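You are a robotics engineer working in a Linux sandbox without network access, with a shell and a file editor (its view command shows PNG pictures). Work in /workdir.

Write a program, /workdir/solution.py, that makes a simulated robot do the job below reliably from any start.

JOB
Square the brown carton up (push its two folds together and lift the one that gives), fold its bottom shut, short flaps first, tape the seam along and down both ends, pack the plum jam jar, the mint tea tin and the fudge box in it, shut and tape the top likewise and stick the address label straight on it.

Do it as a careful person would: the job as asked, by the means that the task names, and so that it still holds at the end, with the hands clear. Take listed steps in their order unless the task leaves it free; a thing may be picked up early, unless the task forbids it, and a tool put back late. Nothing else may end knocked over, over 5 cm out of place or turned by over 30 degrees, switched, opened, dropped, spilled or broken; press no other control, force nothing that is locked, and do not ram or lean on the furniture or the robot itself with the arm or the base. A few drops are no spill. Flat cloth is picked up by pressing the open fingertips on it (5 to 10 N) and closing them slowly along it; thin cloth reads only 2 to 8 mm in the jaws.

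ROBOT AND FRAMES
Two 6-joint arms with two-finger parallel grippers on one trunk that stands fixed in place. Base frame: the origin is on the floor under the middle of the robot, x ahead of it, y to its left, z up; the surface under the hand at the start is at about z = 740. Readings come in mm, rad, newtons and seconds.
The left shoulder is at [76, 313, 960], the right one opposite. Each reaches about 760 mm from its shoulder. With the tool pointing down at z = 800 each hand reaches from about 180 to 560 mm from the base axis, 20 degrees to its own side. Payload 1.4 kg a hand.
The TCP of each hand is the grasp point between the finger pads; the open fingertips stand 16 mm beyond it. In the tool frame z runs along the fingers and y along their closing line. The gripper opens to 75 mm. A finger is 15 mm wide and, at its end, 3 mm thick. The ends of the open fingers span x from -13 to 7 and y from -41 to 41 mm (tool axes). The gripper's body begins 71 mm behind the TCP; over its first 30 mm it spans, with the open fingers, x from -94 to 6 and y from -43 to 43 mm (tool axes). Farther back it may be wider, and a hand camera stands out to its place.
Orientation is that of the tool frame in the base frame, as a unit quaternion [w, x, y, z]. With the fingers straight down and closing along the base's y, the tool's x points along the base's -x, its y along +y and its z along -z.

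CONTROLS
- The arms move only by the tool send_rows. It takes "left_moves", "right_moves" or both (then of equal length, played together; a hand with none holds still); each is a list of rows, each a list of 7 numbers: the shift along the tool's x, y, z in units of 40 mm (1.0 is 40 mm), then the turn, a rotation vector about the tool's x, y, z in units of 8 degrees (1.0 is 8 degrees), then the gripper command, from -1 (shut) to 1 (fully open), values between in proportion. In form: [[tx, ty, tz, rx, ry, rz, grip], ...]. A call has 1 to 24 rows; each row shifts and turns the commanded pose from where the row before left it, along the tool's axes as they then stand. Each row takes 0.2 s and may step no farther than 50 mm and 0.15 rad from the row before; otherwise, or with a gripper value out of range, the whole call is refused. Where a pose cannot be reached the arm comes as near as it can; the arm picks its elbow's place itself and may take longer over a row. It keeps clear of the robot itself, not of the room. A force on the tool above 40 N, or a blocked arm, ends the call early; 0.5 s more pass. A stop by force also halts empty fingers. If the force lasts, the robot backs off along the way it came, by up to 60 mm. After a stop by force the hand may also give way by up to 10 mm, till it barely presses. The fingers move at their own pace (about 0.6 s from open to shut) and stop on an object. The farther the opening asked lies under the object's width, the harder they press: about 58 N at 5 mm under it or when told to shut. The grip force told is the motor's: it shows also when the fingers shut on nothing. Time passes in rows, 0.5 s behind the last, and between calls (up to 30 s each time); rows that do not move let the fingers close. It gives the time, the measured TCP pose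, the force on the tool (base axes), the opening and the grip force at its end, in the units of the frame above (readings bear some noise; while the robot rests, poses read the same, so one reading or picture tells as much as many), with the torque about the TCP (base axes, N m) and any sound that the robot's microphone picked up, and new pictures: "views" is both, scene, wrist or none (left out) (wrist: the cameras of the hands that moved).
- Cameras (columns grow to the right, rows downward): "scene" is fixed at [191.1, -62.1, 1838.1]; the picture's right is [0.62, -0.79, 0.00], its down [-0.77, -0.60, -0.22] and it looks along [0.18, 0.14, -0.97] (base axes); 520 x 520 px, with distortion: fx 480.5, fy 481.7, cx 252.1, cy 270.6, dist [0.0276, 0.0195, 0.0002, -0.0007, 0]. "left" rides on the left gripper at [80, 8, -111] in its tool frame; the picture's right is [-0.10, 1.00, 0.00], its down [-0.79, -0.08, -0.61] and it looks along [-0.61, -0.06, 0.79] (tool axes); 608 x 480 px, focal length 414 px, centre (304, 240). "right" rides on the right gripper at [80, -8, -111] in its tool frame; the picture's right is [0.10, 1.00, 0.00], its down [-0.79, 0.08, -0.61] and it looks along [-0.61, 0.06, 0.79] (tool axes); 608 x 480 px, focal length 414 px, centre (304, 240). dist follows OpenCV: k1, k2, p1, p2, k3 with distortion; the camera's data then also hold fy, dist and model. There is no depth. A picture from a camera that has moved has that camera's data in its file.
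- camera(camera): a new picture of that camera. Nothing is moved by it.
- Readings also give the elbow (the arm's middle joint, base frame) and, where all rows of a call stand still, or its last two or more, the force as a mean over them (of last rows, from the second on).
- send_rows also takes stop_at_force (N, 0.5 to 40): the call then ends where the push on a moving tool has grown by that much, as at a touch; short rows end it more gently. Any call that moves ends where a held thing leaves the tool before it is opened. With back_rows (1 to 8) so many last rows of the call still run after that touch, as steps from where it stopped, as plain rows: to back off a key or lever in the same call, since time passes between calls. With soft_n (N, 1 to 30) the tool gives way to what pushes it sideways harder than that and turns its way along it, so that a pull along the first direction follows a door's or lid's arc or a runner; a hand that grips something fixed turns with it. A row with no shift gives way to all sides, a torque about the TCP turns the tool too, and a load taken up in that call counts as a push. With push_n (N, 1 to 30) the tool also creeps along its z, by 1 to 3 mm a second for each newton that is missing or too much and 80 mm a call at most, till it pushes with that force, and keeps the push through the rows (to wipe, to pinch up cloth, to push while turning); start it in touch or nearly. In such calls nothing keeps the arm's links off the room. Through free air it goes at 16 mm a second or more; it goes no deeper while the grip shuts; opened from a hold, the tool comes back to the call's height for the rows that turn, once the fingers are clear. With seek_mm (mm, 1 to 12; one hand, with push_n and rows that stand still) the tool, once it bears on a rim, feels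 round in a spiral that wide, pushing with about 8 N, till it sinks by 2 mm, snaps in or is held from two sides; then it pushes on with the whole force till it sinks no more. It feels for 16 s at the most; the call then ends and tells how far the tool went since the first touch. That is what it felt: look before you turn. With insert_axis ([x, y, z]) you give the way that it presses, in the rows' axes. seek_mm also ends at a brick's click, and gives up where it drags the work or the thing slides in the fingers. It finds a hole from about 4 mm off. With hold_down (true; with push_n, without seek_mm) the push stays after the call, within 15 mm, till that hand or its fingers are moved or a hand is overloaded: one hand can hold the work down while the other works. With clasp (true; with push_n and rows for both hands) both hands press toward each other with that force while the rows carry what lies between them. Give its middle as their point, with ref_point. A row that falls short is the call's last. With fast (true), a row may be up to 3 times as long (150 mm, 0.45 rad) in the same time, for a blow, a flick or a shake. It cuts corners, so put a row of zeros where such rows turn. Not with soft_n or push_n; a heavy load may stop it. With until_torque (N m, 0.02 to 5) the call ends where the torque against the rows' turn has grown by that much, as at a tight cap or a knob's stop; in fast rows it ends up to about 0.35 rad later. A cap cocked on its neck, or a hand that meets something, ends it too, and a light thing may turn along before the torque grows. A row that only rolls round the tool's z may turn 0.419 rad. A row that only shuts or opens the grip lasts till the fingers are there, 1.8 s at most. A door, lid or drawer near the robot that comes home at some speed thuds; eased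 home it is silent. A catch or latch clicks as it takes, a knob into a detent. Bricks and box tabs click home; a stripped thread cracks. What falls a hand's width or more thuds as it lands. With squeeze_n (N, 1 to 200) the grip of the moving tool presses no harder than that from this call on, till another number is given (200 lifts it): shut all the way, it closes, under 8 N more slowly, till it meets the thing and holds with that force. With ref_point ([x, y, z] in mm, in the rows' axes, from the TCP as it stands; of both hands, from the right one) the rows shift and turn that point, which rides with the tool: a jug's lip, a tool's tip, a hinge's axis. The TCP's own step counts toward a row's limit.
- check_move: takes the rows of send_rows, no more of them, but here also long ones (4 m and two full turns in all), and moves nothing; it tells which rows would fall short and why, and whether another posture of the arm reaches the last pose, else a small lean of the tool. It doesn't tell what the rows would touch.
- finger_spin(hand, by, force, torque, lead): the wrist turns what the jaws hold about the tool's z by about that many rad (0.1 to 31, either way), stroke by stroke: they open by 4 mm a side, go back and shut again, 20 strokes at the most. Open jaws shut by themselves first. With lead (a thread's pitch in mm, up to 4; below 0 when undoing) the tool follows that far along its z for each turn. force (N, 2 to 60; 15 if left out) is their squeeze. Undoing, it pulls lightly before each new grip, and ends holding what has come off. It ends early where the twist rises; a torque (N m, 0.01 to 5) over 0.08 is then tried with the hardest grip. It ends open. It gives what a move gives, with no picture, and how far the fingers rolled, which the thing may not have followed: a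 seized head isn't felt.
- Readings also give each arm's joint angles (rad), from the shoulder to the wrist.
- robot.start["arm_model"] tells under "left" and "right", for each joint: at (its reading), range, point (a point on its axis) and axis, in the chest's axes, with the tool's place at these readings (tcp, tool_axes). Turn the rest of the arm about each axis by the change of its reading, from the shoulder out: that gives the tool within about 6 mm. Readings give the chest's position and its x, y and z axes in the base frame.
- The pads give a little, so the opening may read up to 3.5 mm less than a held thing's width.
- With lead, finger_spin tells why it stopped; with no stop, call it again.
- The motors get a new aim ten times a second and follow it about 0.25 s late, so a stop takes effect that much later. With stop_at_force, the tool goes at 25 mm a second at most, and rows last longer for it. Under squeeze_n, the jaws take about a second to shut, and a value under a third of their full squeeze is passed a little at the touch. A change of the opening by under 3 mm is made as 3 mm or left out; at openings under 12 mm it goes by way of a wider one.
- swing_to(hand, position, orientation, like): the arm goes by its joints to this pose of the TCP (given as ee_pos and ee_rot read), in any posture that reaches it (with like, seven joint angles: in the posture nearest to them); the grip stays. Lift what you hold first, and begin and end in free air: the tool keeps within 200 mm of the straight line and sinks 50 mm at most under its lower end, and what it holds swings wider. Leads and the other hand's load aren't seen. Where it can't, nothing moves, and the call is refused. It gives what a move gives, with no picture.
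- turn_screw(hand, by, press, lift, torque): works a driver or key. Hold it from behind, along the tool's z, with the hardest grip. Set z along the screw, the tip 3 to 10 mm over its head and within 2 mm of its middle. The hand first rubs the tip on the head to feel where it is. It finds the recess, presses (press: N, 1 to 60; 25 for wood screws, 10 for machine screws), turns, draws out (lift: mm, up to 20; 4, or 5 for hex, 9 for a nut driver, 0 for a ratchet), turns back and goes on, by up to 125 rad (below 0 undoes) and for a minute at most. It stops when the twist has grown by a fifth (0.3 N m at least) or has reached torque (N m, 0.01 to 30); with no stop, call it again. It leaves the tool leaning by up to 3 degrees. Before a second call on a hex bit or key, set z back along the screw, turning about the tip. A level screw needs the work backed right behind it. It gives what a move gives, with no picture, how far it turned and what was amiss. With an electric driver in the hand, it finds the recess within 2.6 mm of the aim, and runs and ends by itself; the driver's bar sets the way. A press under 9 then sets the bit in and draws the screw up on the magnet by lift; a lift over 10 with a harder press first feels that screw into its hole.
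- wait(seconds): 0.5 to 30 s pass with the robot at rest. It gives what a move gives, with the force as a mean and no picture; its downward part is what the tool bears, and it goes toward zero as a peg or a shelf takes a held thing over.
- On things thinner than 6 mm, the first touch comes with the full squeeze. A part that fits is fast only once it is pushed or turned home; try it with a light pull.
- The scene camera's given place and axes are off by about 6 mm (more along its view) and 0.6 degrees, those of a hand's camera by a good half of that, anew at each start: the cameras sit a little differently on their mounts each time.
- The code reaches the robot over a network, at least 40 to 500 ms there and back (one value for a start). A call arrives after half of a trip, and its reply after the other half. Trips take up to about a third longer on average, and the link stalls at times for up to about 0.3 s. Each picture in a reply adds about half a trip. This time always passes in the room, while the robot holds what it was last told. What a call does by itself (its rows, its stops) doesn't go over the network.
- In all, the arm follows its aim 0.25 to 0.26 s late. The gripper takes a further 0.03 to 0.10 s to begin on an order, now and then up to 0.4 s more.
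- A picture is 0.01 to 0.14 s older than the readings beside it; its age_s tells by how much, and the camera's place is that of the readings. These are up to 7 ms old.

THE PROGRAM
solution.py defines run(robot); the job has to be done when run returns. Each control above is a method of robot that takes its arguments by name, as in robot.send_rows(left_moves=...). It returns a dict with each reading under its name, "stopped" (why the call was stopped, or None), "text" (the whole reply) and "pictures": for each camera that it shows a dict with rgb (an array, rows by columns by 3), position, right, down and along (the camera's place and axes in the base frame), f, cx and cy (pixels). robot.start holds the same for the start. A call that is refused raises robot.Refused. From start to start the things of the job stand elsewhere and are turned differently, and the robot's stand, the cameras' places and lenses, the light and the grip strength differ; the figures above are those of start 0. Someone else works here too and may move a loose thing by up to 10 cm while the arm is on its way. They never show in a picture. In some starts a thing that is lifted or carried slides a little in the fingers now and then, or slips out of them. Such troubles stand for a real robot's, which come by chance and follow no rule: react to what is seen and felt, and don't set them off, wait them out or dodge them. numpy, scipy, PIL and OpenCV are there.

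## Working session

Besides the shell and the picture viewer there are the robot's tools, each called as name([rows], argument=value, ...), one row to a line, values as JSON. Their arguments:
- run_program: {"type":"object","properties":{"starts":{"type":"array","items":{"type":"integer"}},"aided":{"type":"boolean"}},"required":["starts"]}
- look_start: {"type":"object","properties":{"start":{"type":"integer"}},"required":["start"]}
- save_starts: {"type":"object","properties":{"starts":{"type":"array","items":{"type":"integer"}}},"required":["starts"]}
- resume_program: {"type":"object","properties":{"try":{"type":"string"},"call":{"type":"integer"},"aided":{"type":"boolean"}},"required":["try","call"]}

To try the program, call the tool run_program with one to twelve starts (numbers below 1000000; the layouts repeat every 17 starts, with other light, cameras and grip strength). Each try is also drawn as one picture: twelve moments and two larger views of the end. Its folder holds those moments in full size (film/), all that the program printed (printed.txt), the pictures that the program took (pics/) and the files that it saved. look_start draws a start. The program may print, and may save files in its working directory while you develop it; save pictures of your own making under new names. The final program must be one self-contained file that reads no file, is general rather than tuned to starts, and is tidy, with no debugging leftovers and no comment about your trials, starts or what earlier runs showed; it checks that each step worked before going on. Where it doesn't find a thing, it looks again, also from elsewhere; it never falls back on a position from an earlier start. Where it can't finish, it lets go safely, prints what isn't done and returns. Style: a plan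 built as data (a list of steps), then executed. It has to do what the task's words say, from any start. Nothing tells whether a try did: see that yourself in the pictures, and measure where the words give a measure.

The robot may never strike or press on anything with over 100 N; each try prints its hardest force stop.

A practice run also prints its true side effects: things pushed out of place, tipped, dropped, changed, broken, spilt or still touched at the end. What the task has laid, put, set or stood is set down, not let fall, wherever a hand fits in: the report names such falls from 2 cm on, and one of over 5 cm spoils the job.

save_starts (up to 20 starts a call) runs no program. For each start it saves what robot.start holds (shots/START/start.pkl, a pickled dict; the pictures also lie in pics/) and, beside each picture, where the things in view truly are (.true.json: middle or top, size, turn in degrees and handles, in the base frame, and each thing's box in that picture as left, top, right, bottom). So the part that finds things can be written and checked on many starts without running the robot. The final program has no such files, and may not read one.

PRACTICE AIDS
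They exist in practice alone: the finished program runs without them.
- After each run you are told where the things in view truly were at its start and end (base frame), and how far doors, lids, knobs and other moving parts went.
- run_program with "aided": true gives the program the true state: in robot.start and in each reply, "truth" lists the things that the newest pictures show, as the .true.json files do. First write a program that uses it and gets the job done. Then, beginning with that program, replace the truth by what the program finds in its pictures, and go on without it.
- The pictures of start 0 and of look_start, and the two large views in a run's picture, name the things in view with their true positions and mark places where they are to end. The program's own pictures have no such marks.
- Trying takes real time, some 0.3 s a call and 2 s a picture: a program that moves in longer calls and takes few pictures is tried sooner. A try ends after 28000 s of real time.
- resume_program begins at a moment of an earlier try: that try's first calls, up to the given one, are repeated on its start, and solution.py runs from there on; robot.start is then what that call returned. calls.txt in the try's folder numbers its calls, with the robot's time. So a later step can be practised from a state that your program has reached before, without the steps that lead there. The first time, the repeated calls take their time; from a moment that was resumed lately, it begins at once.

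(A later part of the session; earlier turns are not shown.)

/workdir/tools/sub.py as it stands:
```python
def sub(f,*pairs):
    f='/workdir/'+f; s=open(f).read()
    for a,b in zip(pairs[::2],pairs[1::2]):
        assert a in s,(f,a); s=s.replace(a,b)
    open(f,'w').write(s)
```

```bash
cd /workdir; cat src/square.py src/watch.py
```

```text
# ---------------------------------------------------------------- squaring the carton

TABLE_FRICTION = 0.55
FLAP_END = HALF_DEPTH[0] + FLAP
LOOSENED, PAST_SQUARE, FULLY_BENT = 44.0, 104.0, 135.0
BUT_CARTON = dict(but=("arm", "carton"), touching=("table",))


def lying(place, shear):
    return Carton(lying_pose(place, shear), shear)


def along_short_wall(shear, radius=SHORT, out=BOARD):
    """A point on the short wall that rises, in the frame of the wall that lies on the table."""
    return vec(0, -LONG / 2 - radius * cos(shear) - out * sin(shear), TABLE + BOARD + radius * sin(shear) - out * cos(shear))


def to_far_fold(shear):
    return unit(vec(0, LONG + SHORT * cos(shear), -SHORT * sin(shear)))


def drag(way):
    return 5 * (1.1 * TABLE_FRICTION * unit(way[2] - way[1] + 1e-6) - Z)


def plan_slide(job, carton, goal):
    start, end, paths = flat(*carton.base()), flat(*goal), {}
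    top = TABLE + 2 * BOARD + SHORT * sin(carton.shear) * vec(0.2, 1)
    for hand, y, z in zip(HANDS, (80, -150), top):
        spots = np.array([[apply(F, (x, y, z + up)) for F, up in ((start, 50), (start, 0), (end, 0), (end, 50))]
                          for x in (0, 45, 95)])
        options = touch_at(spots[:, None], Z, ATTITUDES[:, None]).reshape(-1, 4, 4, 4)
        other = body("left", ik("left", paths["left"]), 0).reshape(-1, 4) if paths else None
        paths[hand] = job.best(hand, options, 0, np.add.outer((0, 0.2, 0.5), LEAN / 60).ravel(), other=other, push=drag(spots[0]),
                               but=("carton",) if paths else ("arm", "carton"), touching=("table",))
    return paths


def slide(job, goal):
    """Press on the flat carton with both hands and draw it to the goal."""
    paths = plan_slide(job, job.carton, goal)
    job.reach({h: P[0] for h, P in paths.items()}, 0)
    job.move(step=8, hold=1, **{h: [P[1], loaded(h, P[1], -5 * Z), *loaded(h, P[1:3], drag(P[:, :3, 3]))] for h, P in paths.items()})
    job.move(step=12, **{h: [loaded(h, P[2], -3 * Z), P[2], P[3]] for h, P in paths.items()})
    job.expect(lying(goal, 2))


def plan_loosening(job, carton):
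    F = flat(*carton.base())
    slant, lean, side = grid((17, 22, 27, 32), range(0, 61, 10), (1, -1))
    pin = apply(F, (-FLAP_END - 9, -15, TABLE + 3))
    left, = job.best("left", toes(pin, F[:3, 0], slant, lean, side)[:, None], 0,
                     abs(slant - 27) / 20 + abs(lean - 15) / 100, want=12, push=-11 * Z, **BUT_CARTON)
    along, slant, lean, side = grid((-34, -20), (21, 28, 35, 42), range(0, 61, 10), (1, -1))
    folds = apply(F, vec(0, -LONG / 2 - SHORT - 10, TABLE + 3) + np.outer(along, X))
    right, = job.best("right", toes(folds, F[:3, 1], slant, lean, side)[:, None], 0,
                      abs(slant - 42) / 30 + abs(lean - 10) / 60 + abs(along + 20) / 100, want=12, **BUT_CARTON)
    job.need_table(pin, folds[0])
    return dict(left=left, right=right)


def loosen(job):
    """Dead flat, the folds only lock when pushed: hold the lower flap by its bare rim and raise the free fold."""
    ahead, across = flat(*job.carton.base())[:3, :2].T
    poses = plan_loosening(job, job.carton)
    job.reach({h: shifted(T, 40 * Z) for h, T in poses.items()}, 0)
    left, right = job.feel_down(**poses).values()
    job.move(step=6, left=[shifted(left, 6 * Z), shifted(left, 6 * Z - 18 * ahead)], right=[shifted(right, 2 * Z)] * 2)
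    job.ease(left=shifted(left, 6 * Z + 3 * ahead))
    job.move(step=3, hold=1, left=shifted(left, 6 * Z + 15 * ahead))
    pin = pose(job.arms["left"].pose[:3, 3] - 3 * Z, left[:3, :3])
    job.move(step=4, hold=1, left=[pin, loaded("left", pin, ahead - 11 * Z, TOE)])
    pinned = 1.3 < (apply(job.arms["left"].pose, TOE) - apply(left, TOE))[2] < 6.5
    right = shifted(right, 1.5 * Z + 9 * across)
    turn = flat(0, 0, bearing(ahead))[:3, :3]

    def lifted(shear):
        push = min(2 + shear / 6, 6) * turn @ to_far_fold(shear)
        way = turn @ (along_short_wall(shear) - along_short_wall(2))
        return loaded("right", shifted(right, way), push + Z, TOE), loaded("left", pin, ahead - 11 * Z - push * vec(0.5, 0.5, 0), TOE)

    if pinned:
        job.move(step=3, right=right)
        arc = [lifted(s) for s in np.linspace(2, LOOSENED, 8)]
        job.move(step=6, hold=3, right=[a[0] for a in arc], left=[a[1] for a in arc])
        job.move(step=10, right=[a[0] for a in arc[:1:-1]], left=[a[1] for a in arc[:1:-1]])
    job.move(step=10, left=[pin, shifted(pin, 6 * Z - 15 * ahead), shifted(pin, 50 * Z - 25 * ahead)],
             right=[shifted(right, 20 * Z - 5 * across), shifted(right, 25 * Z - 10 * across), shifted(right, 60 * Z - 10 * across)])
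    if not pinned:
        raise Failed("the fingertip missed the lower flap's rim")
    job.expect(lying(job.carton.base(), 14))


def plan_bending(job, carton, shear):
    """The right hand's way with the free fold as the carton is bent to that shear, and the shears on it."""
    F = flat(*carton.base())
    shears = np.linspace(carton.shear, shear, int(shear - carton.shear) // 7 + 2)
    for s in shears[::-5]:
        job.need_room(lying(carton.base(), s).shapes(), 2)
    spots = [along_short_wall(s) + vec(-15, -3, -12) if s < 90 else along_short_wall(s, SHORT - 12, BOARD + 3) - 15 * X
             for s in shears]
    spots = apply(F, [spots[0] - 10 * Y] + spots)
    spots[:, 2] = np.maximum(spots[:, 2], TABLE + 6)
    slant, lean, side = grid((2, 8, 14, 20), range(0, 61, 10), (1, -1))
    options = np.stack([toes(p, F[:3, 1], slant, lean, side) for p in spots], 1)
    return job.best("right", options, 0, abs(slant - 14) / 20 + abs(lean - 10) / 100, want=12, **BUT_CARTON), shears


def bend(job, left, press, right, shears, seconds):
    """While the left hand holds, the right one pushes the free fold along its arc, and lets it back."""
    turn = rz(job.carton.base()[2])
    job.reach(dict(right=shifted(right[0], 45 * Z)), 0)
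    job.ease(right=right[0])
    dips = np.interp(shears, (0, 90, FULLY_BENT), (-4, 27, 65))
    sizes = np.interp(shears, (shears[0], shears[0] + 25, 100, 125, FULLY_BENT), (2, 6.5, 5.5, 6, 10))
    pushes = [size * turn @ vec(0, cos(dip), -sin(dip)) for size, dip in zip(sizes, dips)]
    job.move(step=7, hold=1, right=[loaded("right", shifted(T, 4 * turn @ Y), f, TOE) for T, f in zip(right[1:], pushes)],
             left=[loaded("left", left, -press * Z - f * vec(0.6, 0.6, 0), TOE) for f in pushes])
    job.call("wait", seconds=seconds)
    back = right[1:][shears > shears[-1] - 62][::-1]
    job.move(step=8, right=[*back, shifted(back[-1], 45 * Z - 15 * turn @ Y)])
    job.move(step=10, left=[left, shifted(left, -15 * left[:3, 2] + 5 * Z), shifted(left, -70 * left[:3, 2])])


def plan_pushing(job, carton):
    F = flat(*carton.base())
    stop = apply(F, (-15, LONG / 2 + 8, TABLE + 3))
    job.need_table(stop)
    slant, lean, side = grid((22, 30, 38, 46), range(0, 61, 10), (1, -1))
    left, = job.best("left", toes(stop, -F[:3, 1], slant, lean, side)[:, None], 0, abs(slant - 42) / 25 + lean / 100,
                     want=12, push=-9 * Z, **BUT_CARTON)
    return left, *plan_bending(job, carton, PAST_SQUARE)


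def push_folds(job):
    """One hand stops a fold; the other pushes the opposite fold towards it and lifts it till the carton is square."""
    left, *way = plan_pushing(job, job.carton)
    job.reach(dict(left=shifted(left, 40 * Z)), 0)
    left = job.feel_down(left=left)["left"]
    job.move(step=8, left=loaded("left", left, -9 * Z, TOE))
    bend(job, left, 9, *way, 3)
    job.expect(lying(job.carton.base(), 52))


def plan_setting(job, carton):
    place = carton.base()
    depth, k = grid((15, 28, 40), range(len(ATTITUDES)))
    R = ATTITUDES[k.astype(int)]
    spots = apply(flat(*place), np.c_[depth - FLAP_END, 0 * k + 15, 0 * k + TABLE + BOARD])
    touch = touch_at(spots, Z, R)
    options = np.stack([shifted(touch, 25 * Z - 60 * R[:, :, 2]), shifted(touch, 20 * Z), touch], 1)
    walls = [lying(place, s).shapes(but=(0, 4)) for s in (carton.shear, carton.shear, FULLY_BENT)]
    walls[2] += walls[0]
    left = job.best("left", options, 0, (40 - depth) / 40 + LEAN[k.astype(int)] / 80, want=12, also=walls, push=-14 * Z, **BUT_CARTON)
    return left, *plan_bending(job, carton, FULLY_BENT)


def set_square(job):
    """The creases spring back, so hold the carton down from inside and bend it well past square."""
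    left, *way = plan_setting(job, job.carton)
    job.reach(dict(left=left[0]), 0)
    job.move(step=10, left=[left[1], left[2], loaded("left", left[2], -13 * Z)])
    bend(job, left[2], 13, *way, 15)
    job.expect(lying(job.carton.base(), 90))

# ---------------------------------------------------------------- watching the carton

PANEL_CORNERS = np.array([[(-a, 0, low), (-a, 0, high), (a, 0, high), (a, 0, low)] for a, low, high in
                          [*zip(WALL_LENGTH / 2 + 2, -HALF_DEPTH, HALF_DEPTH), *((a / 2 - BOARD, 0, FLAP) for a in np.tile(WALL_LENGTH, 2))]])
FLAP_ANGLES = np.arange(-30.0, 106, 3)


def brownness(view):
    """For each pixel, from -1 to 1, whether it shows board, which is redder in the shade."""
    red, blue, light = np.moveaxis(tints(view.rgb) - view.tint, -1, 0)
    shade = np.clip(-0.7 - light, 0, 1)
    off = np.hypot((red - 0.37 - 0.1 * shade) / (0.07 + 0.1 * shade), (blue + 0.15 + 0.3 * shade) / (0.09 + 0.3 * shade))
    return np.float32(np.maximum(np.tanh(2 * (1.5 - off)), likeness(view, ORANGE) * 2 - 1) * view.mask)


class CartonFit:
    """The carton in its pictures. It keeps to the side that it stands on; free are x, y, yaw, shear and the upper flaps."""

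    def __init__(self, views, expected, start=None):
        self.views, self.expected, self.given = views, expected, start or expected
        self.lies, self.open = abs(self.given.T[2, 1]) > 0.5, bool(self.given.T[2, 2] > 0.9 and expected.flaps[:4].min() < 80)
        self.start = np.r_[self.given.base() if self.lies else (*self.given.T[:2, 3], 0), self.given.shear, self.given.flaps[:4]]
        self.browns = [cv2.resize(brownness(v), None, fx=0.25, fy=0.25, interpolation=cv2.INTER_AREA) for v in views]

    def parts(self, x):
        x = np.moveaxis(x, -1, 0)
        T = lying_pose(x[:3], x[3]) if self.lies else flat(*x[:3]) @ shifted(self.given.T, -self.given.T[:3, 3] * (1, 1, 0))
        return T, x[3], np.stack(np.broadcast_arrays(*x[4:], *self.given.flaps[4:]), -1)

    def carton(self, x):
        return Carton(*self.parts(x))

    def corners(self, x, depth=BOARD):
        T, shear, flaps = self.parts(x)
        frames = T[..., None, :, :] @ panel_frames(shear, flaps)
        return (PANEL_CORNERS - depth * Y) @ np.swapaxes(frames[..., :3, :3], -1, -2) + frames[..., None, :3, 3]

    def outline(self, x):
        outer, inner = loop(self.corners(x)), loop(self.corners(x, 0))
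        return np.concatenate([e.reshape(len(x), -1, 2, 3) for e in (outer[:, :4], outer[:, 4:, :3], inner[:, 4:, :3])], 1)

    def cover(self, x, layers=None):
        """How much brown the carton covers in the pictures, less what it covers of other colours, in dm2."""
        corners, score = self.corners(x, BOARD / 2), np.zeros(len(x))
        for view, brown in zip(self.views, layers or self.browns):
            scale = (4 * norm(self.given.T[:3, 3] - view.T[:3, 3]) / view.K[0, 0] / 100) ** 2
            for n, panels in enumerate(((view.project(corners) - 1.5) * 4).astype(np.int32)):
                filled = np.zeros_like(brown)
                for panel in panels:
                    cv2.fillConvexPoly(filled, panel, 1, shift=4)
                score[n] += scale * np.vdot(filled, brown)
        return score

    def roughly(self, reach):
        """The carton by its colour alone, and how brown it shows (up to 1)."""
        spread = vec(reach, reach, reach / 3, 30 if self.lies else 3, *[25 if self.open else 1] * 4)
        rng, mean, cov = np.random.default_rng(2), self.start, np.diag(np.square(spread))
        for n in range(12):
            x = rng.multivariate_normal(mean, cov, 150 if n else 15 * reach)
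            x[0], x[:, 3] = mean, np.maximum(x[:, 3], 2)
            best = x[np.argsort(0.02 * np.sum(((x - self.start) / spread) ** 2, 1) - self.cover(x))[:20]]
            mean, cov = best.mean(0), 0.7 * np.cov(best.T) + 0.3 * cov
        return self.carton(mean), self.cover(best[:1])[0] / (self.cover(best[:1], [abs(brown) for brown in self.browns])[0] + 0.1)

    def by_edges(self, x, spread):
        return fit_outline(self.views, self.outline, x, spread, lambda x: self.carton(x).shapes(), 9, 150)

    def flap_angle(self, x, k):
        """The angle at which a flap's edges show best, where they are in sight and no other edge runs along them."""
        options = np.tile(x, (len(FLAP_ANGLES), 1))
        options[:, 4 + k] = FLAP_ANGLES
        edges = loop(self.corners(options, BOARD / 2))
        points, tangents = along_segments(edges[:, 4 + k, :3], 7)
        others = along_segments(np.delete(edges[0], 4 + k, 0).reshape(1, -1, 2, 3), 3)[0][0]
        covers = self.carton(x).shapes(but=(4 + k,))
        score = 30 * self.cover(options) - np.minimum(abs(FLAP_ANGLES - self.expected.flaps[k]), 20) / 7
        for view in self.views:
            seen = in_sight(view, points.reshape(-1, 3), covers).reshape(points.shape[:2])
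            taken = cdist(view.project(points[seen]), view.project(np.vstack([others[in_sight(view, others, covers)], 9e3 * Z]))).min(1) < 2.5
            strength = edge_strength(view, points, tangents, 1.3)[seen] - 0.12
            score += np.bincount(np.nonzero(seen)[0], np.where(taken, np.minimum(strength, 0.04), strength), len(score))
        return FLAP_ANGLES[score.argmax()]

    def refined(self, x):
        for spread in (vec(5, 5, 2.5, 3, *[5] * 4), vec(2.5, 2.5, 1, 2, *[3] * 4)):
            for k in (0, 2, 1, 3) * self.open:
                x[4 + k] = self.flap_angle(x, k)
            x, score = self.by_edges(x, spread)
        return self.carton(x), score

    def closely(self):
        """The carton by its edges, and how well they show."""
        starts = [self.start.copy(), self.by_edges(self.start, vec(7, 7, 3, 3, *[8] * 4))[0]]
        return max(map(self.refined, starts), key=lambda option: option[1])


def see_carton(job):
    """Look at the carton from afar, then from above on both sides; it may not be as it was meant to be."""
    if job.seen is job.carton and job.seen_at == job.moves:
        return
    clear_hands(job)
    free = [hand for hand in HANDS if not job.arms[hand].holds]
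    views = [job.look(camera) for camera in ("scene", *free)]
    guesses = [job.carton] + [job.seen] * bool(abs(job.seen.T[2] - job.carton.T[2])[:3].max() > 0.5)
    for reach in (30, 70, 140):
        carton, share = max((CartonFit(views, guess).roughly(reach) for guess in guesses), key=lambda option: option[1])
        if share > 0.75:
            break
    job.expect(carton)
    middle = corners(carton).mean(0)
    for hand in free:
        with contextlib.suppress(Failed):
            views.append(job.look_at(hand, middle, 430, bearing(middle - arm_base(hand)) + 15 * SIDE[hand], 55))
    carton, score = CartonFit(views, guesses[0], carton).closely()
    if score < 0.18:
        raise Failed("the carton does not stand as it should")
    job.expect(carton)
    job.seen, job.seen_at, job.views = carton, job.moves, views


def tape_shows(job):
    """Whether the board is more orange on both sides of the seam, all along it, than farther out."""
    spots = apply(seam_of(job.carton), np.array([[(x, y, 0) for x in range(-90, 91, 10)] for y in (-7, 7, -52, 52)]))
    blues = np.array([view.sample(spots, np.where(view.mask, tints(view.rgb)[..., 1], np.nan), np.nan) for view in job.views
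                      if unit(view.T[:3, 3] - spots[0, 9])[2] > 0.5])
    less_blue = blues[:, 2:] - blues[:, :2] > 0.09
    return less_blue.any(0).mean(1).min() > 0.8


def see_tape(job):
    see_carton(job)
    if job.carton.flaps[:4].min() > 80 and not tape_shows(job):
        job.strip_laid = False
        job.expect(folded(job.carton, {0: HALF_SHUT, 2: HALF_SHUT}))
        see_carton(job)


# ---------------------------------------------------------------- watching what is held

def drum(radius, low, high, eyes, centre=0 * X):
    """The rims of an upright cylinder, and its sides as they show from the eyes."""
    sides = [centre + rz(bearing(eye - centre) + turn) @ X * radius for eye in eyes for turn in (-84, 84)]
    return np.vstack([loop(circle(radius, z, 24) + centre) for z in (low, high)] + [[(p + low * Z, p + high * Z) for p in sides]])


def see_held(job, hand, F, middle, yaws, edges, solid):
    """A held thing's frame in the tool's: it may have slid or swung between the pads. edges are made for the eyes."""
    T, views = job.arms[hand].pose, [job.look(hand)]
    for yaw in yaws:
        with contextlib.suppress(Failed):
            views.append(job.look_at(OTHER[hand], apply(F, middle), 290, yaw, 25))
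    job.park(OTHER[hand])
    return inv(T) @ fit_held(views, T, F, edges(apply(inv(F), [v.T[:3, 3] for v in views])), solid, job.things["carton"])


def fit_held(views, T, F, edges, solid, covers):
    def frames(x):
        return T @ pose(x[..., :3], ry(x[..., 3])) @ inv(T) @ F

    x, score = fit_outline(views, lambda x: carried(frames(x), edges), np.zeros(4), vec(8, 2, 7, 4),
                           lambda x: [*covers, *solid(frames(x))], 16, 300)
    return frames(x * (score > 0.15))


def gun_edges(eyes):
    return np.vstack([drum(54.5, -25, 25, eyes, ROLL), loop(circle(37.6, 25, 24) + ROLL), drum(12, -25, 25, eyes, ROLLER)])


def gun_solids(G):
    return [Cylinder(G @ pose(ROLL), (109, 109, 50)), Box(G @ pose((150, 5, -28)), (160, 55, 3)), Box(G @ pose(5 * X), (130, 23, 28))]


def see_gun_in_hand(job):
    arm = job.arms["right"]
    held = see_held(job, "right", arm.pose @ GUN_AS_TAKEN, ROLL + 30 * X, (-70, -25), gun_edges, gun_solids)
    job.gun_in_hand = held if norm(apply(held, ROLLER) - apply(GUN_AS_TAKEN, ROLLER)) > 7 else GUN_AS_TAKEN
    arm.load = placed(job.gun_in_hand, GUN_BALLS)


def see_goods_in_hand(job, hand, goods):
    arm = job.arms[hand]
    F, (x, y, height) = arm.pose @ inv(goods.grasp), goods.size
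    held = see_held(job, hand, F, height / 2 * Z, [bearing(F[:, 0]) - 80 * SIDE[hand]],
                    lambda eyes: drum(x / 2, 0, height, eyes) if goods.round else cuboid(x, y, 0, height), lambda F: [goods.shape(F)])
    goods.grasp, arm.load = inv(held), placed(held, goods.balls())
```

```bash
cd /workdir; cat src/turn.py src/flaps.py
```

```text
# ---------------------------------------------------------------- turning the carton

CLAMP_DIP = 0.19  # fingers that point down more steeply slide on a wall
CLAMP_OPENING, CLAMP_FORCE, CARTON_WEIGHT, SLIDING_FRICTION = 50.0, 7.0, 1.5, 0.3


def upright(place, shut_below=False):
    """The frame of a carton that stands at place (x, y, yaw), on its open flaps or on its shut end."""
    return flat(*place, TABLE + (HALF_DEPTH[0] + BOARD if shut_below else FLAP_END))


def corners(carton):
    return np.vstack([apply(b.T, grid((-1, 1), (-1, 1), (-1, 1)).T * b.half) for b in carton.shapes()])


def tumbling(carton, goal, lifts):
    """The carton on its way to the goal, its lowest corner that high over the table."""
    way = [Carton(blend(carton.T, goal, s), carton.shear, carton.flaps) for s in np.linspace(0, 1, len(lifts))]
    for c, lift in zip(way, lifts):
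        c.T = shifted(c.T, (TABLE + lift - corners(c)[:, 2].min()) * Z)
    return way


def plan_standing_up(job, carton, place):
    return job.best_of(lambda turn: plan_swinging_up(job, carton, upright(place) @ turned(rz(turn))), zip((0, 180)))


def plan_swinging_up(job, carton, goal):
    way = tumbling(carton, goal, (0, 5, 15, 20, 20, 15, 0))
    for c in way[1:]:
        job.need_room(c.shapes(), 10)
    job.need_table(*corners(way[-1]))
    along, slant, side, first, last = grid((-35, 0, 35), range(-80, 81, 10), (0, 180), (-8, -16, -24), (-8, 0, 8, 14))
    cost = abs(along) / 100 + abs(slant) / 120 + abs(first) / 40 + abs(last) / 20
    grasp = pinches(along, slant, side)
    bends = np.outer((1, 0.6, 0.2, 0, 0, 0, 0), first) + np.outer((0, 0, 0, 0, 0.3, 0.7, 1), last)
    poses = [c.frames()[6] @ turned(rx(-b)) @ grasp for c, b in zip(way, bends)]
    poses[0] = pose((way[0].frames()[6] @ grasp)[:, :3, 3], poses[0][:, :3, :3])
    paths = np.stack([poses[0] @ pose(-60 * Z), *poses, poses[-1] @ pose(-60 * Z)], 1)
    walls = [c.shapes(but=(6,)) for c in (way[0], *way, way[-1])]
    return job.best_of(lambda hand: (hand, job.best(hand, paths, 40, cost, also=walls, but=("arm", "carton"))), zip(HANDS))


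def stand_up(job, place):
    """Pinch the upper long flap of the bottom and stand the carton on its other end."""
    hand, path = plan_standing_up(job, job.carton, place)
    job.park(OTHER[hand])
    job.travel(hand, path[0], 40)
    job.ease(**{hand: path[1]})
    job.grasp(hand, 1, 7, "flap", path[0])
    job.move(step=14, turn=4, hold=1, **{hand: path[2:-1]})
    job.expect(Carton(upright(place), job.carton.shear))
    job.release(hand, 30, path[-1])


def plan_clamping(job, carton, goal, level, lift):
    """Both hands' ways as they clamp the long walls: one with open fingers turns the carton, the other is its pivot."""
    way = tumbling(carton, goal, lift * vec(0, 0.7, 1, 1, 1, 0.7, 0))
    for c in way[1:]:
        job.need_room(c.shapes(), 10)
    job.need_table(*(corners(way[-1]) * 0.7 + goal[:3, 3] * 0.3))
    stages, off = [way[0], *way, way[-1]], np.outer(np.r_[35, np.zeros(len(way)), 35], Z)
    shares, walls = np.r_[0, np.linspace(0, 1, len(way)), 1], [c.shapes() for c in stages]

    def faces(hand):
        out = -SIDE[hand] * np.sign(carton.T[1, 1]) * Y
        return np.array([c.T for c in stages]) @ pose(out * (SHORT / 2 + BOARD) + level * Z, axes_zx(out, X))

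    def driving(hand):
        spin, *keys = grid(range(0, 360, 15), *[(-40, -26, -14, -7, 0, 7, 14, 26, 40)] * 3)
        tilts = np.array(keys).T @ [np.interp(shares, (0, 0.5, 1), k) for k in np.eye(3)]
        paths = faces(hand) @ touch_at(off, Z, rz(spin)[:, None] @ ry(tilts) @ FINGERS_DOWN)
        cost = np.abs(tilts).max(1) / 90 + np.ptp(tilts, axis=1) / 120 + 30 * np.maximum(-paths[..., 2, 2].min(1) - CLAMP_DIP, 0)
        return job.best(hand, paths[cost < 4], CLAMP_OPENING, cost[cost < 4], also=walls, but=("arm", "carton"))

    def pivoting(hand):
        F = faces(hand)
        slant, dip, roll = grid(range(-48, 49, 6), (0, 5, 8, 11), range(-180, 180, 20))
        R = down(bearing(-F[:, :3, 2].mean(0)) + slant, 90 - dip, roll)
        paths = touch_at((F @ pose(off))[:, :3, 3], F[:, :3, 2], R[:, None])
        return job.best(hand, paths, 0, abs(slant) / 70 + dip / 60, also=walls, but=("arm", "carton"))

    def plan(driver):
        pivot = pivoting(OTHER[driver])
        return way[-1], driver, {driver: driving(driver), OTHER[driver]: pivot}

    return job.best_of(plan, zip(HANDS))


def clamp_and_carry(job, carton, driver, paths, drag):
    """Clamp the carton between the hands and lead it along the paths against a force of drag."""
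    job.reach({h: P[0] for h, P in paths.items()}, {driver: CLAMP_OPENING, OTHER[driver]: 0})
    job.ease(**{h: blend(P[1], P[0], 0.15) for h, P in paths.items()})
    inward = {h: unit(carried(paths[OTHER[h]], TIP) - carried(paths[h], TIP)) for h in HANDS}
    pressing = {h: loaded(h, P, CLAMP_FORCE * inward[h]) for h, P in paths.items()}
    leading = {h: loaded(h, P, CLAMP_FORCE * inward[h] + drag / 2) for h, P in paths.items()}
    job.move(step=6, hold=1, **{h: [paths[h][1], pressing[h][1]] for h in HANDS})
    job.move(step=12, turn=4, hold=1, **{h: [*leading[h][1:-1], shifted(pressing[h][-2], -4 * Z)] for h in HANDS})
    job.move(step=8, **{h: paths[h][-2:] for h in HANDS})
    job.expect(carton)


def plan_setting_down(job, carton, places):
    """From its end, the carton goes on to stand on its taped bottom."""
    options = [(flat(*place) @ turned(ry(180)), level) for place in places for level in (-34, -40)]
    return job.best_of(lambda goal, level: plan_clamping(job, carton, goal, level, 14), options, 3)


def turn_on_end(job, places):
    def plan(x, y, yaw, level):
        first = plan_clamping(job, job.carton, flat(x, y, yaw) @ turned(ry(90)), level, 14)
        plan_setting_down(job, first[0], places[:3])
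        return first

    options = nearest(grid(range(440, 521, 20), range(-20, 61, 20), (-20, -10, 0), (-20, -34)).T, (480, 40, -10, -20))
    clamp_and_carry(job, *job.best_of(plan, options[:40], 3), CARTON_WEIGHT * Z)


def turn_open_end_up(job, places):
    carton, driver, paths = plan_setting_down(job, job.carton, places)
    clamp_and_carry(job, Carton(carton.T @ turned(ry(180)), 90, np.roll(carton.flaps, 4)), driver, paths, CARTON_WEIGHT * Z)


def shift_carton(job, places, weight):
    """Slide the upright carton to the first of the places where it can be brought."""
    options = [(flat(*place), level) for place in places for level in (34, 20)]
    carton, driver, paths = job.best_of(lambda goal, level: plan_clamping(job, job.carton, goal, level, 0), options, 2)
    way = carton.T[:3, 3] - job.carton.T[:3, 3]
    clamp_and_carry(job, carton, driver, paths, SLIDING_FRICTION * weight * way / max(norm(way), 10))

# ---------------------------------------------------------------- folding the flaps

FOLD_FORCE = np.array([(12.5, 9, 10.5), (8.5, 5.5, 3.8)] * 2)  # at 28, 55 and 85 degrees
FOLD_TO = vec(90, 104, 90, 104)
PUSH_RADIUS = vec(60, 56, 60, 56)
SPRING_BACK, SHUT = vec(14, 28, 42, 58), -5
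STRADDLE, CREASE_DEPTH, CREASE_TO = 64.0, 34.0, 168.0
HALF_SHUT = 49.0
CATCH_ANGLE = 41.0  # from here on a long flap keeps the short ones down


def folded(carton, angles):
    """The carton with flaps at these angles; a short flap wedges it square as it goes in."""
    flaps = carton.flaps.copy()
    flaps[list(angles)] = list(angles.values())
    slack = np.clip((80 - flaps[[1, 3]].max()) / max(80 - carton.flaps[[1, 3]].max(), 1), 0.3, 1)
    return Carton(carton.T, 90 + (carton.shear - 90) * slack, flaps)


def pinches(along, slant, side, depth=22):
    """Grasps of a flap, in its frame."""
    return pose(np.c_[along, 0 * along - BOARD / 2, 0 * along + FLAP - depth], ry(slant) @ rz(side) @ FINGERS_DOWN)


def finger_edges(opening):
    """Both ends of each edge of the fingers' front parts, one finger after the other."""
    end = np.array([(6.5, 0, 15.5), (6.5, 3, 15.5), (-5.5, 3, 15.5), (-5.5, 0, 15.5)]) + opening / 2 * Y
    root = np.array([(6.5, 0, -40), (6.5, 20, -40), (-57, 20, -40), (-57, 0, -40)]) + opening / 2 * Y
    edges = np.array([np.vstack([end, end]), np.vstack([np.roll(end, 1, 0), root])])
    return np.hstack([edges, edges * vec(1, -1, 1)])


def underside(R, opening, inward):
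    """The fingers' lowest corner, and the height of their underside over it at every 2 mm inward from there."""
    edges = finger_edges(opening)
    toe = edges[0, (edges[0] @ R[:, 2, :, None])[..., 0].argmin(1)]
    a, b = (edges[:, None] - toe[:, None]) @ np.swapaxes(R, 1, 2)
    share = (np.arange(0, 25, 2)[:, None, None] - a @ inward) / ((b - a) @ inward + 1e-9)
    return toe, np.where(abs(share - 0.5) <= 0.501, a[..., 2] + share * (b - a)[..., 2], 99).min(-1).T


def plan_fold(job, hand, opening, carton, k, places=(-30, 0, 30), holder=None):
    """A hand's way with a flap: it bears down on the flap's edge, so that the table holds the carton, then on its face."""
    start = carton.flaps[k]
    angles = np.r_[start, start, start + (FOLD_TO[k] - start) * np.linspace(0, 1, 10) ** 1.2, FOLD_TO[k] - SPRING_BACK]
    stages = [folded(carton, {k: a}) for a in angles]
    faces = np.array([c.frames()[4 + k] for c in stages])
    poses = tip_at(apply(faces[0], FLAP * Z), ATTITUDES)
    sink = give(hand, poses, Z) * FOLD_FORCE[k, 0]
    usable = (margin(ik(hand, poses)) > 0) & (sink < 90)
    if not usable.any():
        raise Failed(f"the {hand} hand does not reach the flap")
    attitudes = ATTITUDES[usable]
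    toe, heights = underside(attitudes, opening, carton.frames()[k, :3, 1])
    slopes = np.minimum(np.degrees(np.arctan(np.diff(heights) / 2)), 90 - start)
    ledge = np.cumprod(slopes <= 40, 1)
    half = ledge.sum(1) // 2 * 2
    rating = (12 - half) / 6 + np.maximum((slopes * ledge).max(1) - 20, 0) / 20 + sink[usable] / 120
    tilt, along, n = grid((-20, 0, 20), places, np.flatnonzero((half >= 6) & (heights.min(1) > -0.1)))
    n = n.astype(int)
    R = np.stack([from_rotvec(np.outer(tilt * np.clip(a / 90, 0, 1), faces[0, :3, 0])) @ attitudes[n] for a in angles], 1)
    over, under = half[n, None], heights[n, half[n] // 2, None]
    on_face = np.clip((np.maximum.accumulate(angles) - 74) / (FOLD_TO[k] - 78), 0, 1) if start < 66 else np.ones(len(angles))
    radius = (FLAP - over * sin(angles) - under * cos(angles)) * (1 - on_face) + PUSH_RADIUS[k] * on_face
    radius -= (np.maximum.accumulate(angles) - angles) / 8
    edges = np.linspace(*finger_edges(opening), 9).reshape(-1, 3)
    edges = (edges - toe[n, None])[:, None] @ (np.swapaxes(R, -1, -2) @ faces[:, :3, :3])
    stand_off = np.maximum(np.where(edges[..., 2] < FLAP - radius[..., None], edges[..., 1], 0).max(-1),
                           (over * cos(angles) - under * sin(angles)) * (1 - on_face))
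    spots = np.stack(np.broadcast_arrays(along[:, None], -BOARD - stand_off, radius), -1)
    paths = faces @ pose(spots) @ turned(np.swapaxes(faces[:, :3, :3], 1, 2) @ R) @ pose(-toe[n, None])
    paths[:, :2] = shifted(paths[:, :2], np.outer((40, 8), Z))
    cost = rating[n] + abs(tilt) / 100 + abs(along) / 150 + stand_off[:, SHUT] / 12
    cost += np.sum(((stand_off < 0.5) & (angles < 68))[:, :SHUT], 1) / 2
    avoid = [c.shapes(but=(4 + k,) if k % 2 else (4, 5, 6, 7) if a > 60 else (4 + k, 5, 7)) for c, a in zip(stages, angles)]
    gone = body(OTHER[hand], PARKED, 0)
    others = [holder if a < CATCH_ANGLE + 10 and holder is not None else gone for a in np.maximum.accumulate(angles)]
    return hand, opening, job.best(hand, paths, opening, cost, want=10, avoid=avoid, others=others, but=("carton",)), angles


def plan_crease(job, hand, carton, k):
    """The jaws go down astride a short wall, the inner finger taking the flap along, and pinch the fold."""
    def plan(tilt):
        along, slant, side = grid(range(-48, 49, 8), range(-50, 51, 5), (0, 180))
        R = rx(-tilt) @ ry(slant) @ rz(side) @ FINGERS_DOWN
        across = rx(-tilt) @ Y
        inner = np.array([(0, 44, 85), (0, 44, 42), (0, 36, -26), CREASE_DEPTH * vec(0, sin(CREASE_TO), cos(CREASE_TO))])
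        narrow = max(inner[-1] @ across, 6) + 2 * BOARD
        way = inner - np.outer((STRADDLE, STRADDLE, STRADDLE, narrow - 2 * BOARD), across) / 2
        paths = carton.frames()[k] @ tip_at(way + HALF_DEPTH[k] * Z + along[:, None, None] * X, R[:, None])
        cost = abs(along) / 150 + abs(slant) / 100 + abs(tilt) / 40
        avoid = [carton.shapes(but=(k, 4 + k))] * 4
        return hand, narrow, job.best(hand, paths, STRADDLE - 10, cost, want=18, avoid=avoid, but=("arm", "carton"))

    return job.best_of(plan, zip(range(-8, 33, 8)))


def plan_hold_down(job, hand, carton, short, k, aside):
    """A fingertip's way to press a half open short flap down and to leave it under long flap k."""
    angles = np.linspace(carton.flaps[short], 94, 4)[[0, 0, 0, 1, 2, 3, 3, 3]]
    faces = np.array([folded(carton, {short: a}).frames()[4 + short] for a in angles])
    along, n = grid((-36, -24, -12, 0, 12, 24, 36), np.flatnonzero(LEAN <= 60))
    R = ATTITUDES[n.astype(int), None]
    spots = carried(faces, np.c_[along, 0 * along - BOARD, 0 * along + 52]).swapaxes(0, 1)
    paths = touch_at(spots + np.outer((50, 8, 0, 0, 0, 0, 20, 35), Z), -faces[:, :3, 1], R)
    paths = paths @ pose(np.outer((25, 0, 0, 0, 0, 0, 10, 50), -Z))
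    standing_by = carton.shapes(but=(4 + short,))
    coming = [folded(carton, {k: a}).shapes()[4 + k] for a in (30, 48, 65)]
    cost = abs(along) / 200 + aside * (1 - SIDE[hand] * R[:, 0, 1, 2])
    return job.best(hand, paths, 0, cost, want=20, avoid=[standing_by] * 5 + [standing_by + coming] * 3,
                    also=[[folded(carton, {short: a}).shapes()[4 + short]] for a in angles], but=("arm", "carton"))


def plan_first_long_flap(job, carton, short):
    def plan(aside, hand, k):
        hold = plan_hold_down(job, OTHER[hand], carton, short, k, aside)
        holder = body(OTHER[hand], ik(OTHER[hand], hold[[5, 7]]), 0).reshape(-1, 4)
        places = np.sign(carton.frames()[k, :3, 0] @ carton.frames()[short, :3, 1]) * vec(30, 55, 75)
        return k, hold, job.best_of(lambda opening: plan_fold(job, hand, opening, folded(carton, {short: 90}), k, places, holder), zip((0, 30)))

    return job.best_of(plan, itertools.product((0.5, 2, 0), HANDS, (0, 2)), 4)


def press_flap(job, k, hand, opening, path, angles, pause=None):
    """Press a flap shut, harder where it resists; pause is called when it has come to CATCH_ANGLE."""
    job.travel(hand, path[0], opening)
    job.ease(**{hand: path[1]})
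    forces = np.interp(angles, (28, 55, 85), FOLD_FORCE[k]) * np.clip((angles - angles[0] + 8) / (max(angles[0], 0) + 8), 0, 1)
    forces[SHUT + 1:] = forces[SHUT] * vec(0.5, 0.25, 0, 0)
    toe = finger_edges(opening)[0]
    toe = toe[apply(path[2], toe)[:, 2].argmin()]
    heights = carried(path[2:SHUT + 1], toe)[:, 2]
    first, middle = 2, max(np.abs(angles[:SHUT] - CATCH_ANGLE).argmin(), 2)
    for scale in (1, 1.2, 1.4):
        pressing = np.array([loaded(hand, T, -scale * force * Z) for T, force in zip(path, forces)])
        job.move(step=7, hold=1, **{hand: pressing[first:middle + 1]})
        first, reached = middle, np.interp(-apply(job.arms[hand].pose, toe)[2], -heights, angles[2:SHUT + 1])
        if reached > CATCH_ANGLE - 10:
            break
    if reached < CATCH_ANGLE - 22:
        job.move(step=10, **{hand: [*pressing[middle:1:-1], path[1], path[0]]})
        raise Failed("the flap does not give")
    if pause:
        pause()
    job.move(step=6, hold=1, **{hand: pressing[middle + 1:SHUT + 1]})
    job.expect(folded(job.carton, {k: HALF_SHUT}))
    return [*pressing[SHUT + 1:], shifted(path[-1], 60 * Z)]


def fold_flap(job, k):
    fold = job.best_of(lambda *how: plan_fold(job, *how, job.carton, k), itertools.product(HANDS, (0, 30)))
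    job.park(OTHER[fold[0]])
    job.move(step=12, **{fold[0]: press_flap(job, k, *fold)})


def fold_first_long_flap(job, short):
    """A short flap springs half open, so one hand holds it down until a long one has come over it."""
    k, hold, fold = plan_first_long_flap(job, job.carton, short)
    holder = OTHER[fold[0]]

    def let_go():
        job.move(step=14, **{holder: hold[-2:]})
        job.things["carton"] += folded(job.carton, {k: CATCH_ANGLE + 10}).shapes()[4 + k:5 + k]
        job.park(holder)

    job.park(fold[0])
    job.travel(holder, hold[0], 0)
    job.ease(**{holder: hold[1]})
    job.move(step=7, hold=1, **{holder: [loaded(holder, T, -force * Z) for T, force in zip(hold[2:], (0, 1.3, 2.6, 4))]})
    job.move(step=12, **{fold[0]: press_flap(job, k, *fold, let_go)})
    job.expect(folded(job.carton, {short: 84}))


def crease_flap(job, k):
    """A flap springs back by nearly half, so one that is pinched flat against its wall stays shut."""
    hand, narrow, path = job.best_of(lambda hand: plan_crease(job, hand, job.carton, k), zip(HANDS))
    job.park(OTHER[hand])
    job.travel(hand, path[0], STRADDLE)
    job.ease(**{hand: path[1]})
    job.move(step=8, hold=1, **{hand: loaded(hand, path[2], -2 * Z)})
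    job.move(step=2, hold=1, opening=narrow, ramp=True, squeeze=200, **{hand: path[3]})
    job.move(step=2.5, hold=1, opening=STRADDLE, ramp=True, **{hand: path[2]})
    job.move(step=14, **{hand: path[0]})
    job.expect(folded(job.carton, {k: 88}))


def plan_spreading(job, carton, bend):
    """Each hand's way from within against the long flap on its side, and the direction in which it pushes."""
    ways = {}
    for hand, k in zip(HANDS, (2, 0) if carton.T[1, 1] > 0 else (0, 2)):
        stages = [folded(carton, {k: carton.flaps[k] + a}) for a in (12, 12, 0, -bend / 2, -bend)]
        faces = np.array([c.frames()[4 + k] for c in stages])
        along, n = grid((-40, 0, 40), np.flatnonzero(LEAN <= 50))
        spots = carried(faces, np.c_[along, 0 * along, 0 * along + FLAP - 18]).swapaxes(0, 1)
        paths = touch_at(spots + np.outer((55, 0, 0, 0, 0), Z), faces[:, :3, 1], ATTITUDES[n.astype(int), None])
        other = body("left", ik("left", ways["left"][0]), 0).reshape(-1, 4) if ways else None
        ways[hand] = job.best(hand, paths, 0, abs(along) / 60, also=[c.shapes() for c in (carton, carton, *stages[2:])], other=other,
                              but=("carton",) if ways else ("arm", "carton")), -carton.frames()[k, :3, 1]
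    return ways


def spread_long_flaps(job):
    """Bend both long flaps outward at once, so that the pushes cancel; one that leans in bars the short flaps' way."""
    lean = max(job.carton.flaps[[0, 2]].max(), 3)
    ways = plan_spreading(job, job.carton, 14 + 1.8 * lean)
    job.reach({h: P[0] for h, (P, _) in ways.items()}, 0)
    job.ease(**{h: P[1] for h, (P, _) in ways.items()})
    pushing = {h: loaded(h, P[2:], np.outer((0, 5, 6), out)) for h, (P, out) in ways.items()}
    job.move(step=6, hold=4, **pushing)
    job.move(step=10, **{h: [*pushing[h][1::-1], *P[1::-1]] for h, (P, _) in ways.items()})
    job.expect(folded(job.carton, {k: job.carton.flaps[k] - lean - 2 for k in (0, 2)}))
```

```bash
cd /workdir; sed -n 1,203p src/body.py | grep -n "^def \|^class \|^[A-Z_, ]* = " | cut -c1-190; cat tools/common.py tools/sub.py | head -70
```

```text
4:TABLE = 740.0
5:OPEN = 75.0
6:TIP = vec(-3.0, 0.0, 16.0)
7:TOE = vec(5.0, 0.0, 15.0)  # the corner of the fingers' ends on the camera's side
8:FINGERTIP = np.array([  # x, y beyond the pad, z, radius
10:FINGER = np.array([
14:PALM = np.array([[x, y, -72, 15] for x in (-83, -46, -9) for y in (-31, 0, 31)]
17:N_TIP, N_FINGER = 2 * len(FINGERTIP), 2 * (len(FINGERTIP) + len(FINGER))
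18:LINK_RADII = vec(38, 36, 30, 36, 36, 32, 32, 34, 38, 42, 48, 40, 40, 50, 50)
19:NOTHING = np.zeros((0, 4))
22:YAW, LEAN, TWIST = grid(range(-180, 180, 15), range(0, 91, 10), range(-180, 180, 20))
23:YAW, LEAN, TWIST = (a[(LEAN > 0) | (YAW == 0)] for a in (YAW, LEAN, TWIST))
24:ATTITUDES = down(YAW, LEAN, TWIST - YAW)
27:def tip_at(p, R):
32:def overhang(normal, R):
37:def touch_at(p, normal, R):
42:def toes(p, towards, slant, lean, side):
44:    R = axes_zx(towards * sin(slant)[:, None] - Z * cos(slant)[:, None], side[:, None] * np.cross(Z, towards)) @ ry(-lean)
48:def hand_balls(opening):
53:def placed(T, balls):
58:def body(hand, q, opening, load=NOTHING):
71:def bulky(balls):
76:class Box:
100:class Cylinder(Box):
112:class Balls:
130:class Mount(Box):
137:def standing(T, size, foot=TABLE):
142:def clearance(balls, shapes, far=50.0):
155:LATTICE = grid(np.linspace(-1, 1, 7), (-1, 1), np.linspace(-1, 1, 4)).T
156:CHEST = Mount(pose((50, 0, 834)), (224, 864, 66))
157:TRUNK = [CHEST, Box(pose((-35, 0, 1200)), (40, 40, 800)), *(Mount(pose((65, y, 935)), (110, 110, 150)) for y in (-300, 300))]
158:TABLETOP = Box(pose((500, 0, TABLE - 100)), (3000, 3000, 200))
163:def between(a, b, step=0.04):
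167:def find_path(start, goal, room, rng):
import sys,pickle,json,glob,os,time
_src=''.join(open('/workdir/'+f).read() for f in open('/workdir/src/ORDER').read().split())
exec(_src)
np.set_printoptions(precision=1,suppress=True,linewidth=170)
def meas(r,h):
    w=r[h+'_ee_rot']
    return pose(r[h+'_ee_pos'],Rotation.from_quat([*w[1:],w[0]]).as_matrix())
def joints(r,h): return np.array(r[h+'_joint angles'])[[0,1,3,4,5,6]]
def rundir(run):
    run=str(run); n,_,s=run.partition('_')
    return glob.glob(f'/workdir/runs/{int(n):03d}_'+(f'start{s}' if s else '*'))[0]
def loadlog(run): return pickle.load(open(rundir(run)+'/log.pkl','rb'))
def _cls(n): return globals()[n]
class _U(pickle.Unpickler):
    def persistent_load(s,p): return _cls
def load_state(run,name):
    d=_U(open(rundir(run)+f'/state_{name}.pkl','rb')).load()[1]
    BASE_SHIFT.update(d.get('_base',{h:np.zeros(3) for h in HANDS})); return d
def load(f): return _U(open(f,'rb')).load()
TRUTH=pickle.load(open('/workdir/tools/truth.pkl','rb'))
def offline(run,name):
    job=Job.__new__(Job); job.__dict__.update(load_state(run,name)); job.worth=0; return job
def pic_view(job,path):
    from PIL import Image
    j=json.load(open(path[:-4]+'.json')); j['rgb']=np.array(Image.open(path).convert('RGB')); v=View(j); h=path[:-4].split('_')[-1]; v.tint=job.tints[h]
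    if h=='scene': return v
    r=pickle.load(open('/workdir/shots/0/start.pkl','rb')); a=job.arms[h]; v.hand=h; v.held=inv(meas(r,h))@View(r['pictures'][h]).T
    v.reading=ik(h,shifted(v.T@inv(v.held),BASE_SHIFT[h])); v.T=fk(h,v.reading+a.offset)@v.held@a.mount; v.mask_jaws(OPEN)
    return v
def draw(im,v,segs,col=(255,0,0),S=1):
    for a,b in np.reshape(segs,(-1,2,3)):
        P=np.linspace(a,b,6); ok=apply(inv(v.T),P)[:,2]>20
        if ok.sum()>1: cv2.polylines(im,[(((v.project(P[ok])+.5)*S-.5)*16).astype(np.int32)],False,col,1,cv2.LINE_AA,4)
    return im
def box_edges(b):
    c=apply(b.T,grid((-1,1),(-1,1),(-1,1)).T*b.half)
    return np.array([(c[i],c[j]) for i in range(8) for j in range(i) if bin(i^j).count('1')==1])
def true_base(t):
    """place (x,y,yaw) of the flat carton's lower wall"""
    W={'brown carton':(0,0),'brown carton back wall':(0,-150),'brown carton left wall':(0,35),'brown carton right wall':(0,-185)}
    yaw=t['brown carton inside']['yaw']+90; n=[k for k in W if k in t][0]
    return vec(*(np.array(t[n]['centre'][:2])-rz(yaw)[:2,:2]@W[n]),yaw)
def survey85(s):
    d=load_state(f'85_{s}','survey')
    for v in d['views']+[d['scene']]:
        if v.hand and not hasattr(v,'held'): v.held=inv(fk(v.hand,v.reading))@v.told
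        v.mask=np.ones(v.rgb.shape[:2],np.uint8)
        if v.hand: v.mask_jaws(v.opening); v.mask_balls(v.covers[0].balls)
        else: v.mask_points(apply(CHEST.T,LATTICE*CHEST.half)); v.mask_balls(np.vstack(d['parked']))
    for h in ('left','right',None):
        W=[v for v in d['views']+[d['scene']] if v.hand==h]; t=table_tint(W)
        for v in W: v.tint=t
    return d
def true_places(t):
    P={n:vec(*t[n]['centre'][:2],t[n]['yaw']) for n in ('fudge box','plum jam jar','mint tea tin')}
    P['tray']=vec(*t['gift tray']['centre'][:2],t['gift tray']['yaw']); P['carton']=true_base(t)
    e=t['address label']; P['feeder']=vec(*apply(flat(*e['centre'][:2],e['yaw']+90),-57*X)[:2],e['yaw']+90)
    e=t['blue tape gun']; P['gun']=vec(*e['handles'][0][:2],e['yaw'])
    return P
def job85(s):
    f=f'/tmp/job85_{s}.pkl'; d=survey85(s); job=Job.__new__(Job); job.__dict__.update(d); job.worth=0; job.places={}; job.taping_places={}; job.goods={g.name:g for g in goods_to_pack()}; job.gun_in_hand=inv(TAPING_GRASP)
    if not os.path.exists(f):
        V=d['views']; pickle.dump(dict(table=KINDS['table'].refine(V,KINDS['table'].search(V+[d['scene']],(550,-150),400)[0])[0],leaflet=leaflet_place(d['points'],V)),open(f,'wb'))
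    P=pickle.load(open(f,'rb')); P.update(true_places(d['t0'])); job.put('tray',P['tray'])
    for n,p in P.items(): job.put(n,p)
    del job.things['unexplored']; job.expect(lying(P['carton'],2)); return job
def why(job,f,*a):
    job.worth=0
    try: f(job,*a); return '%4.1f'%job.worth
    except Failed as e:
```

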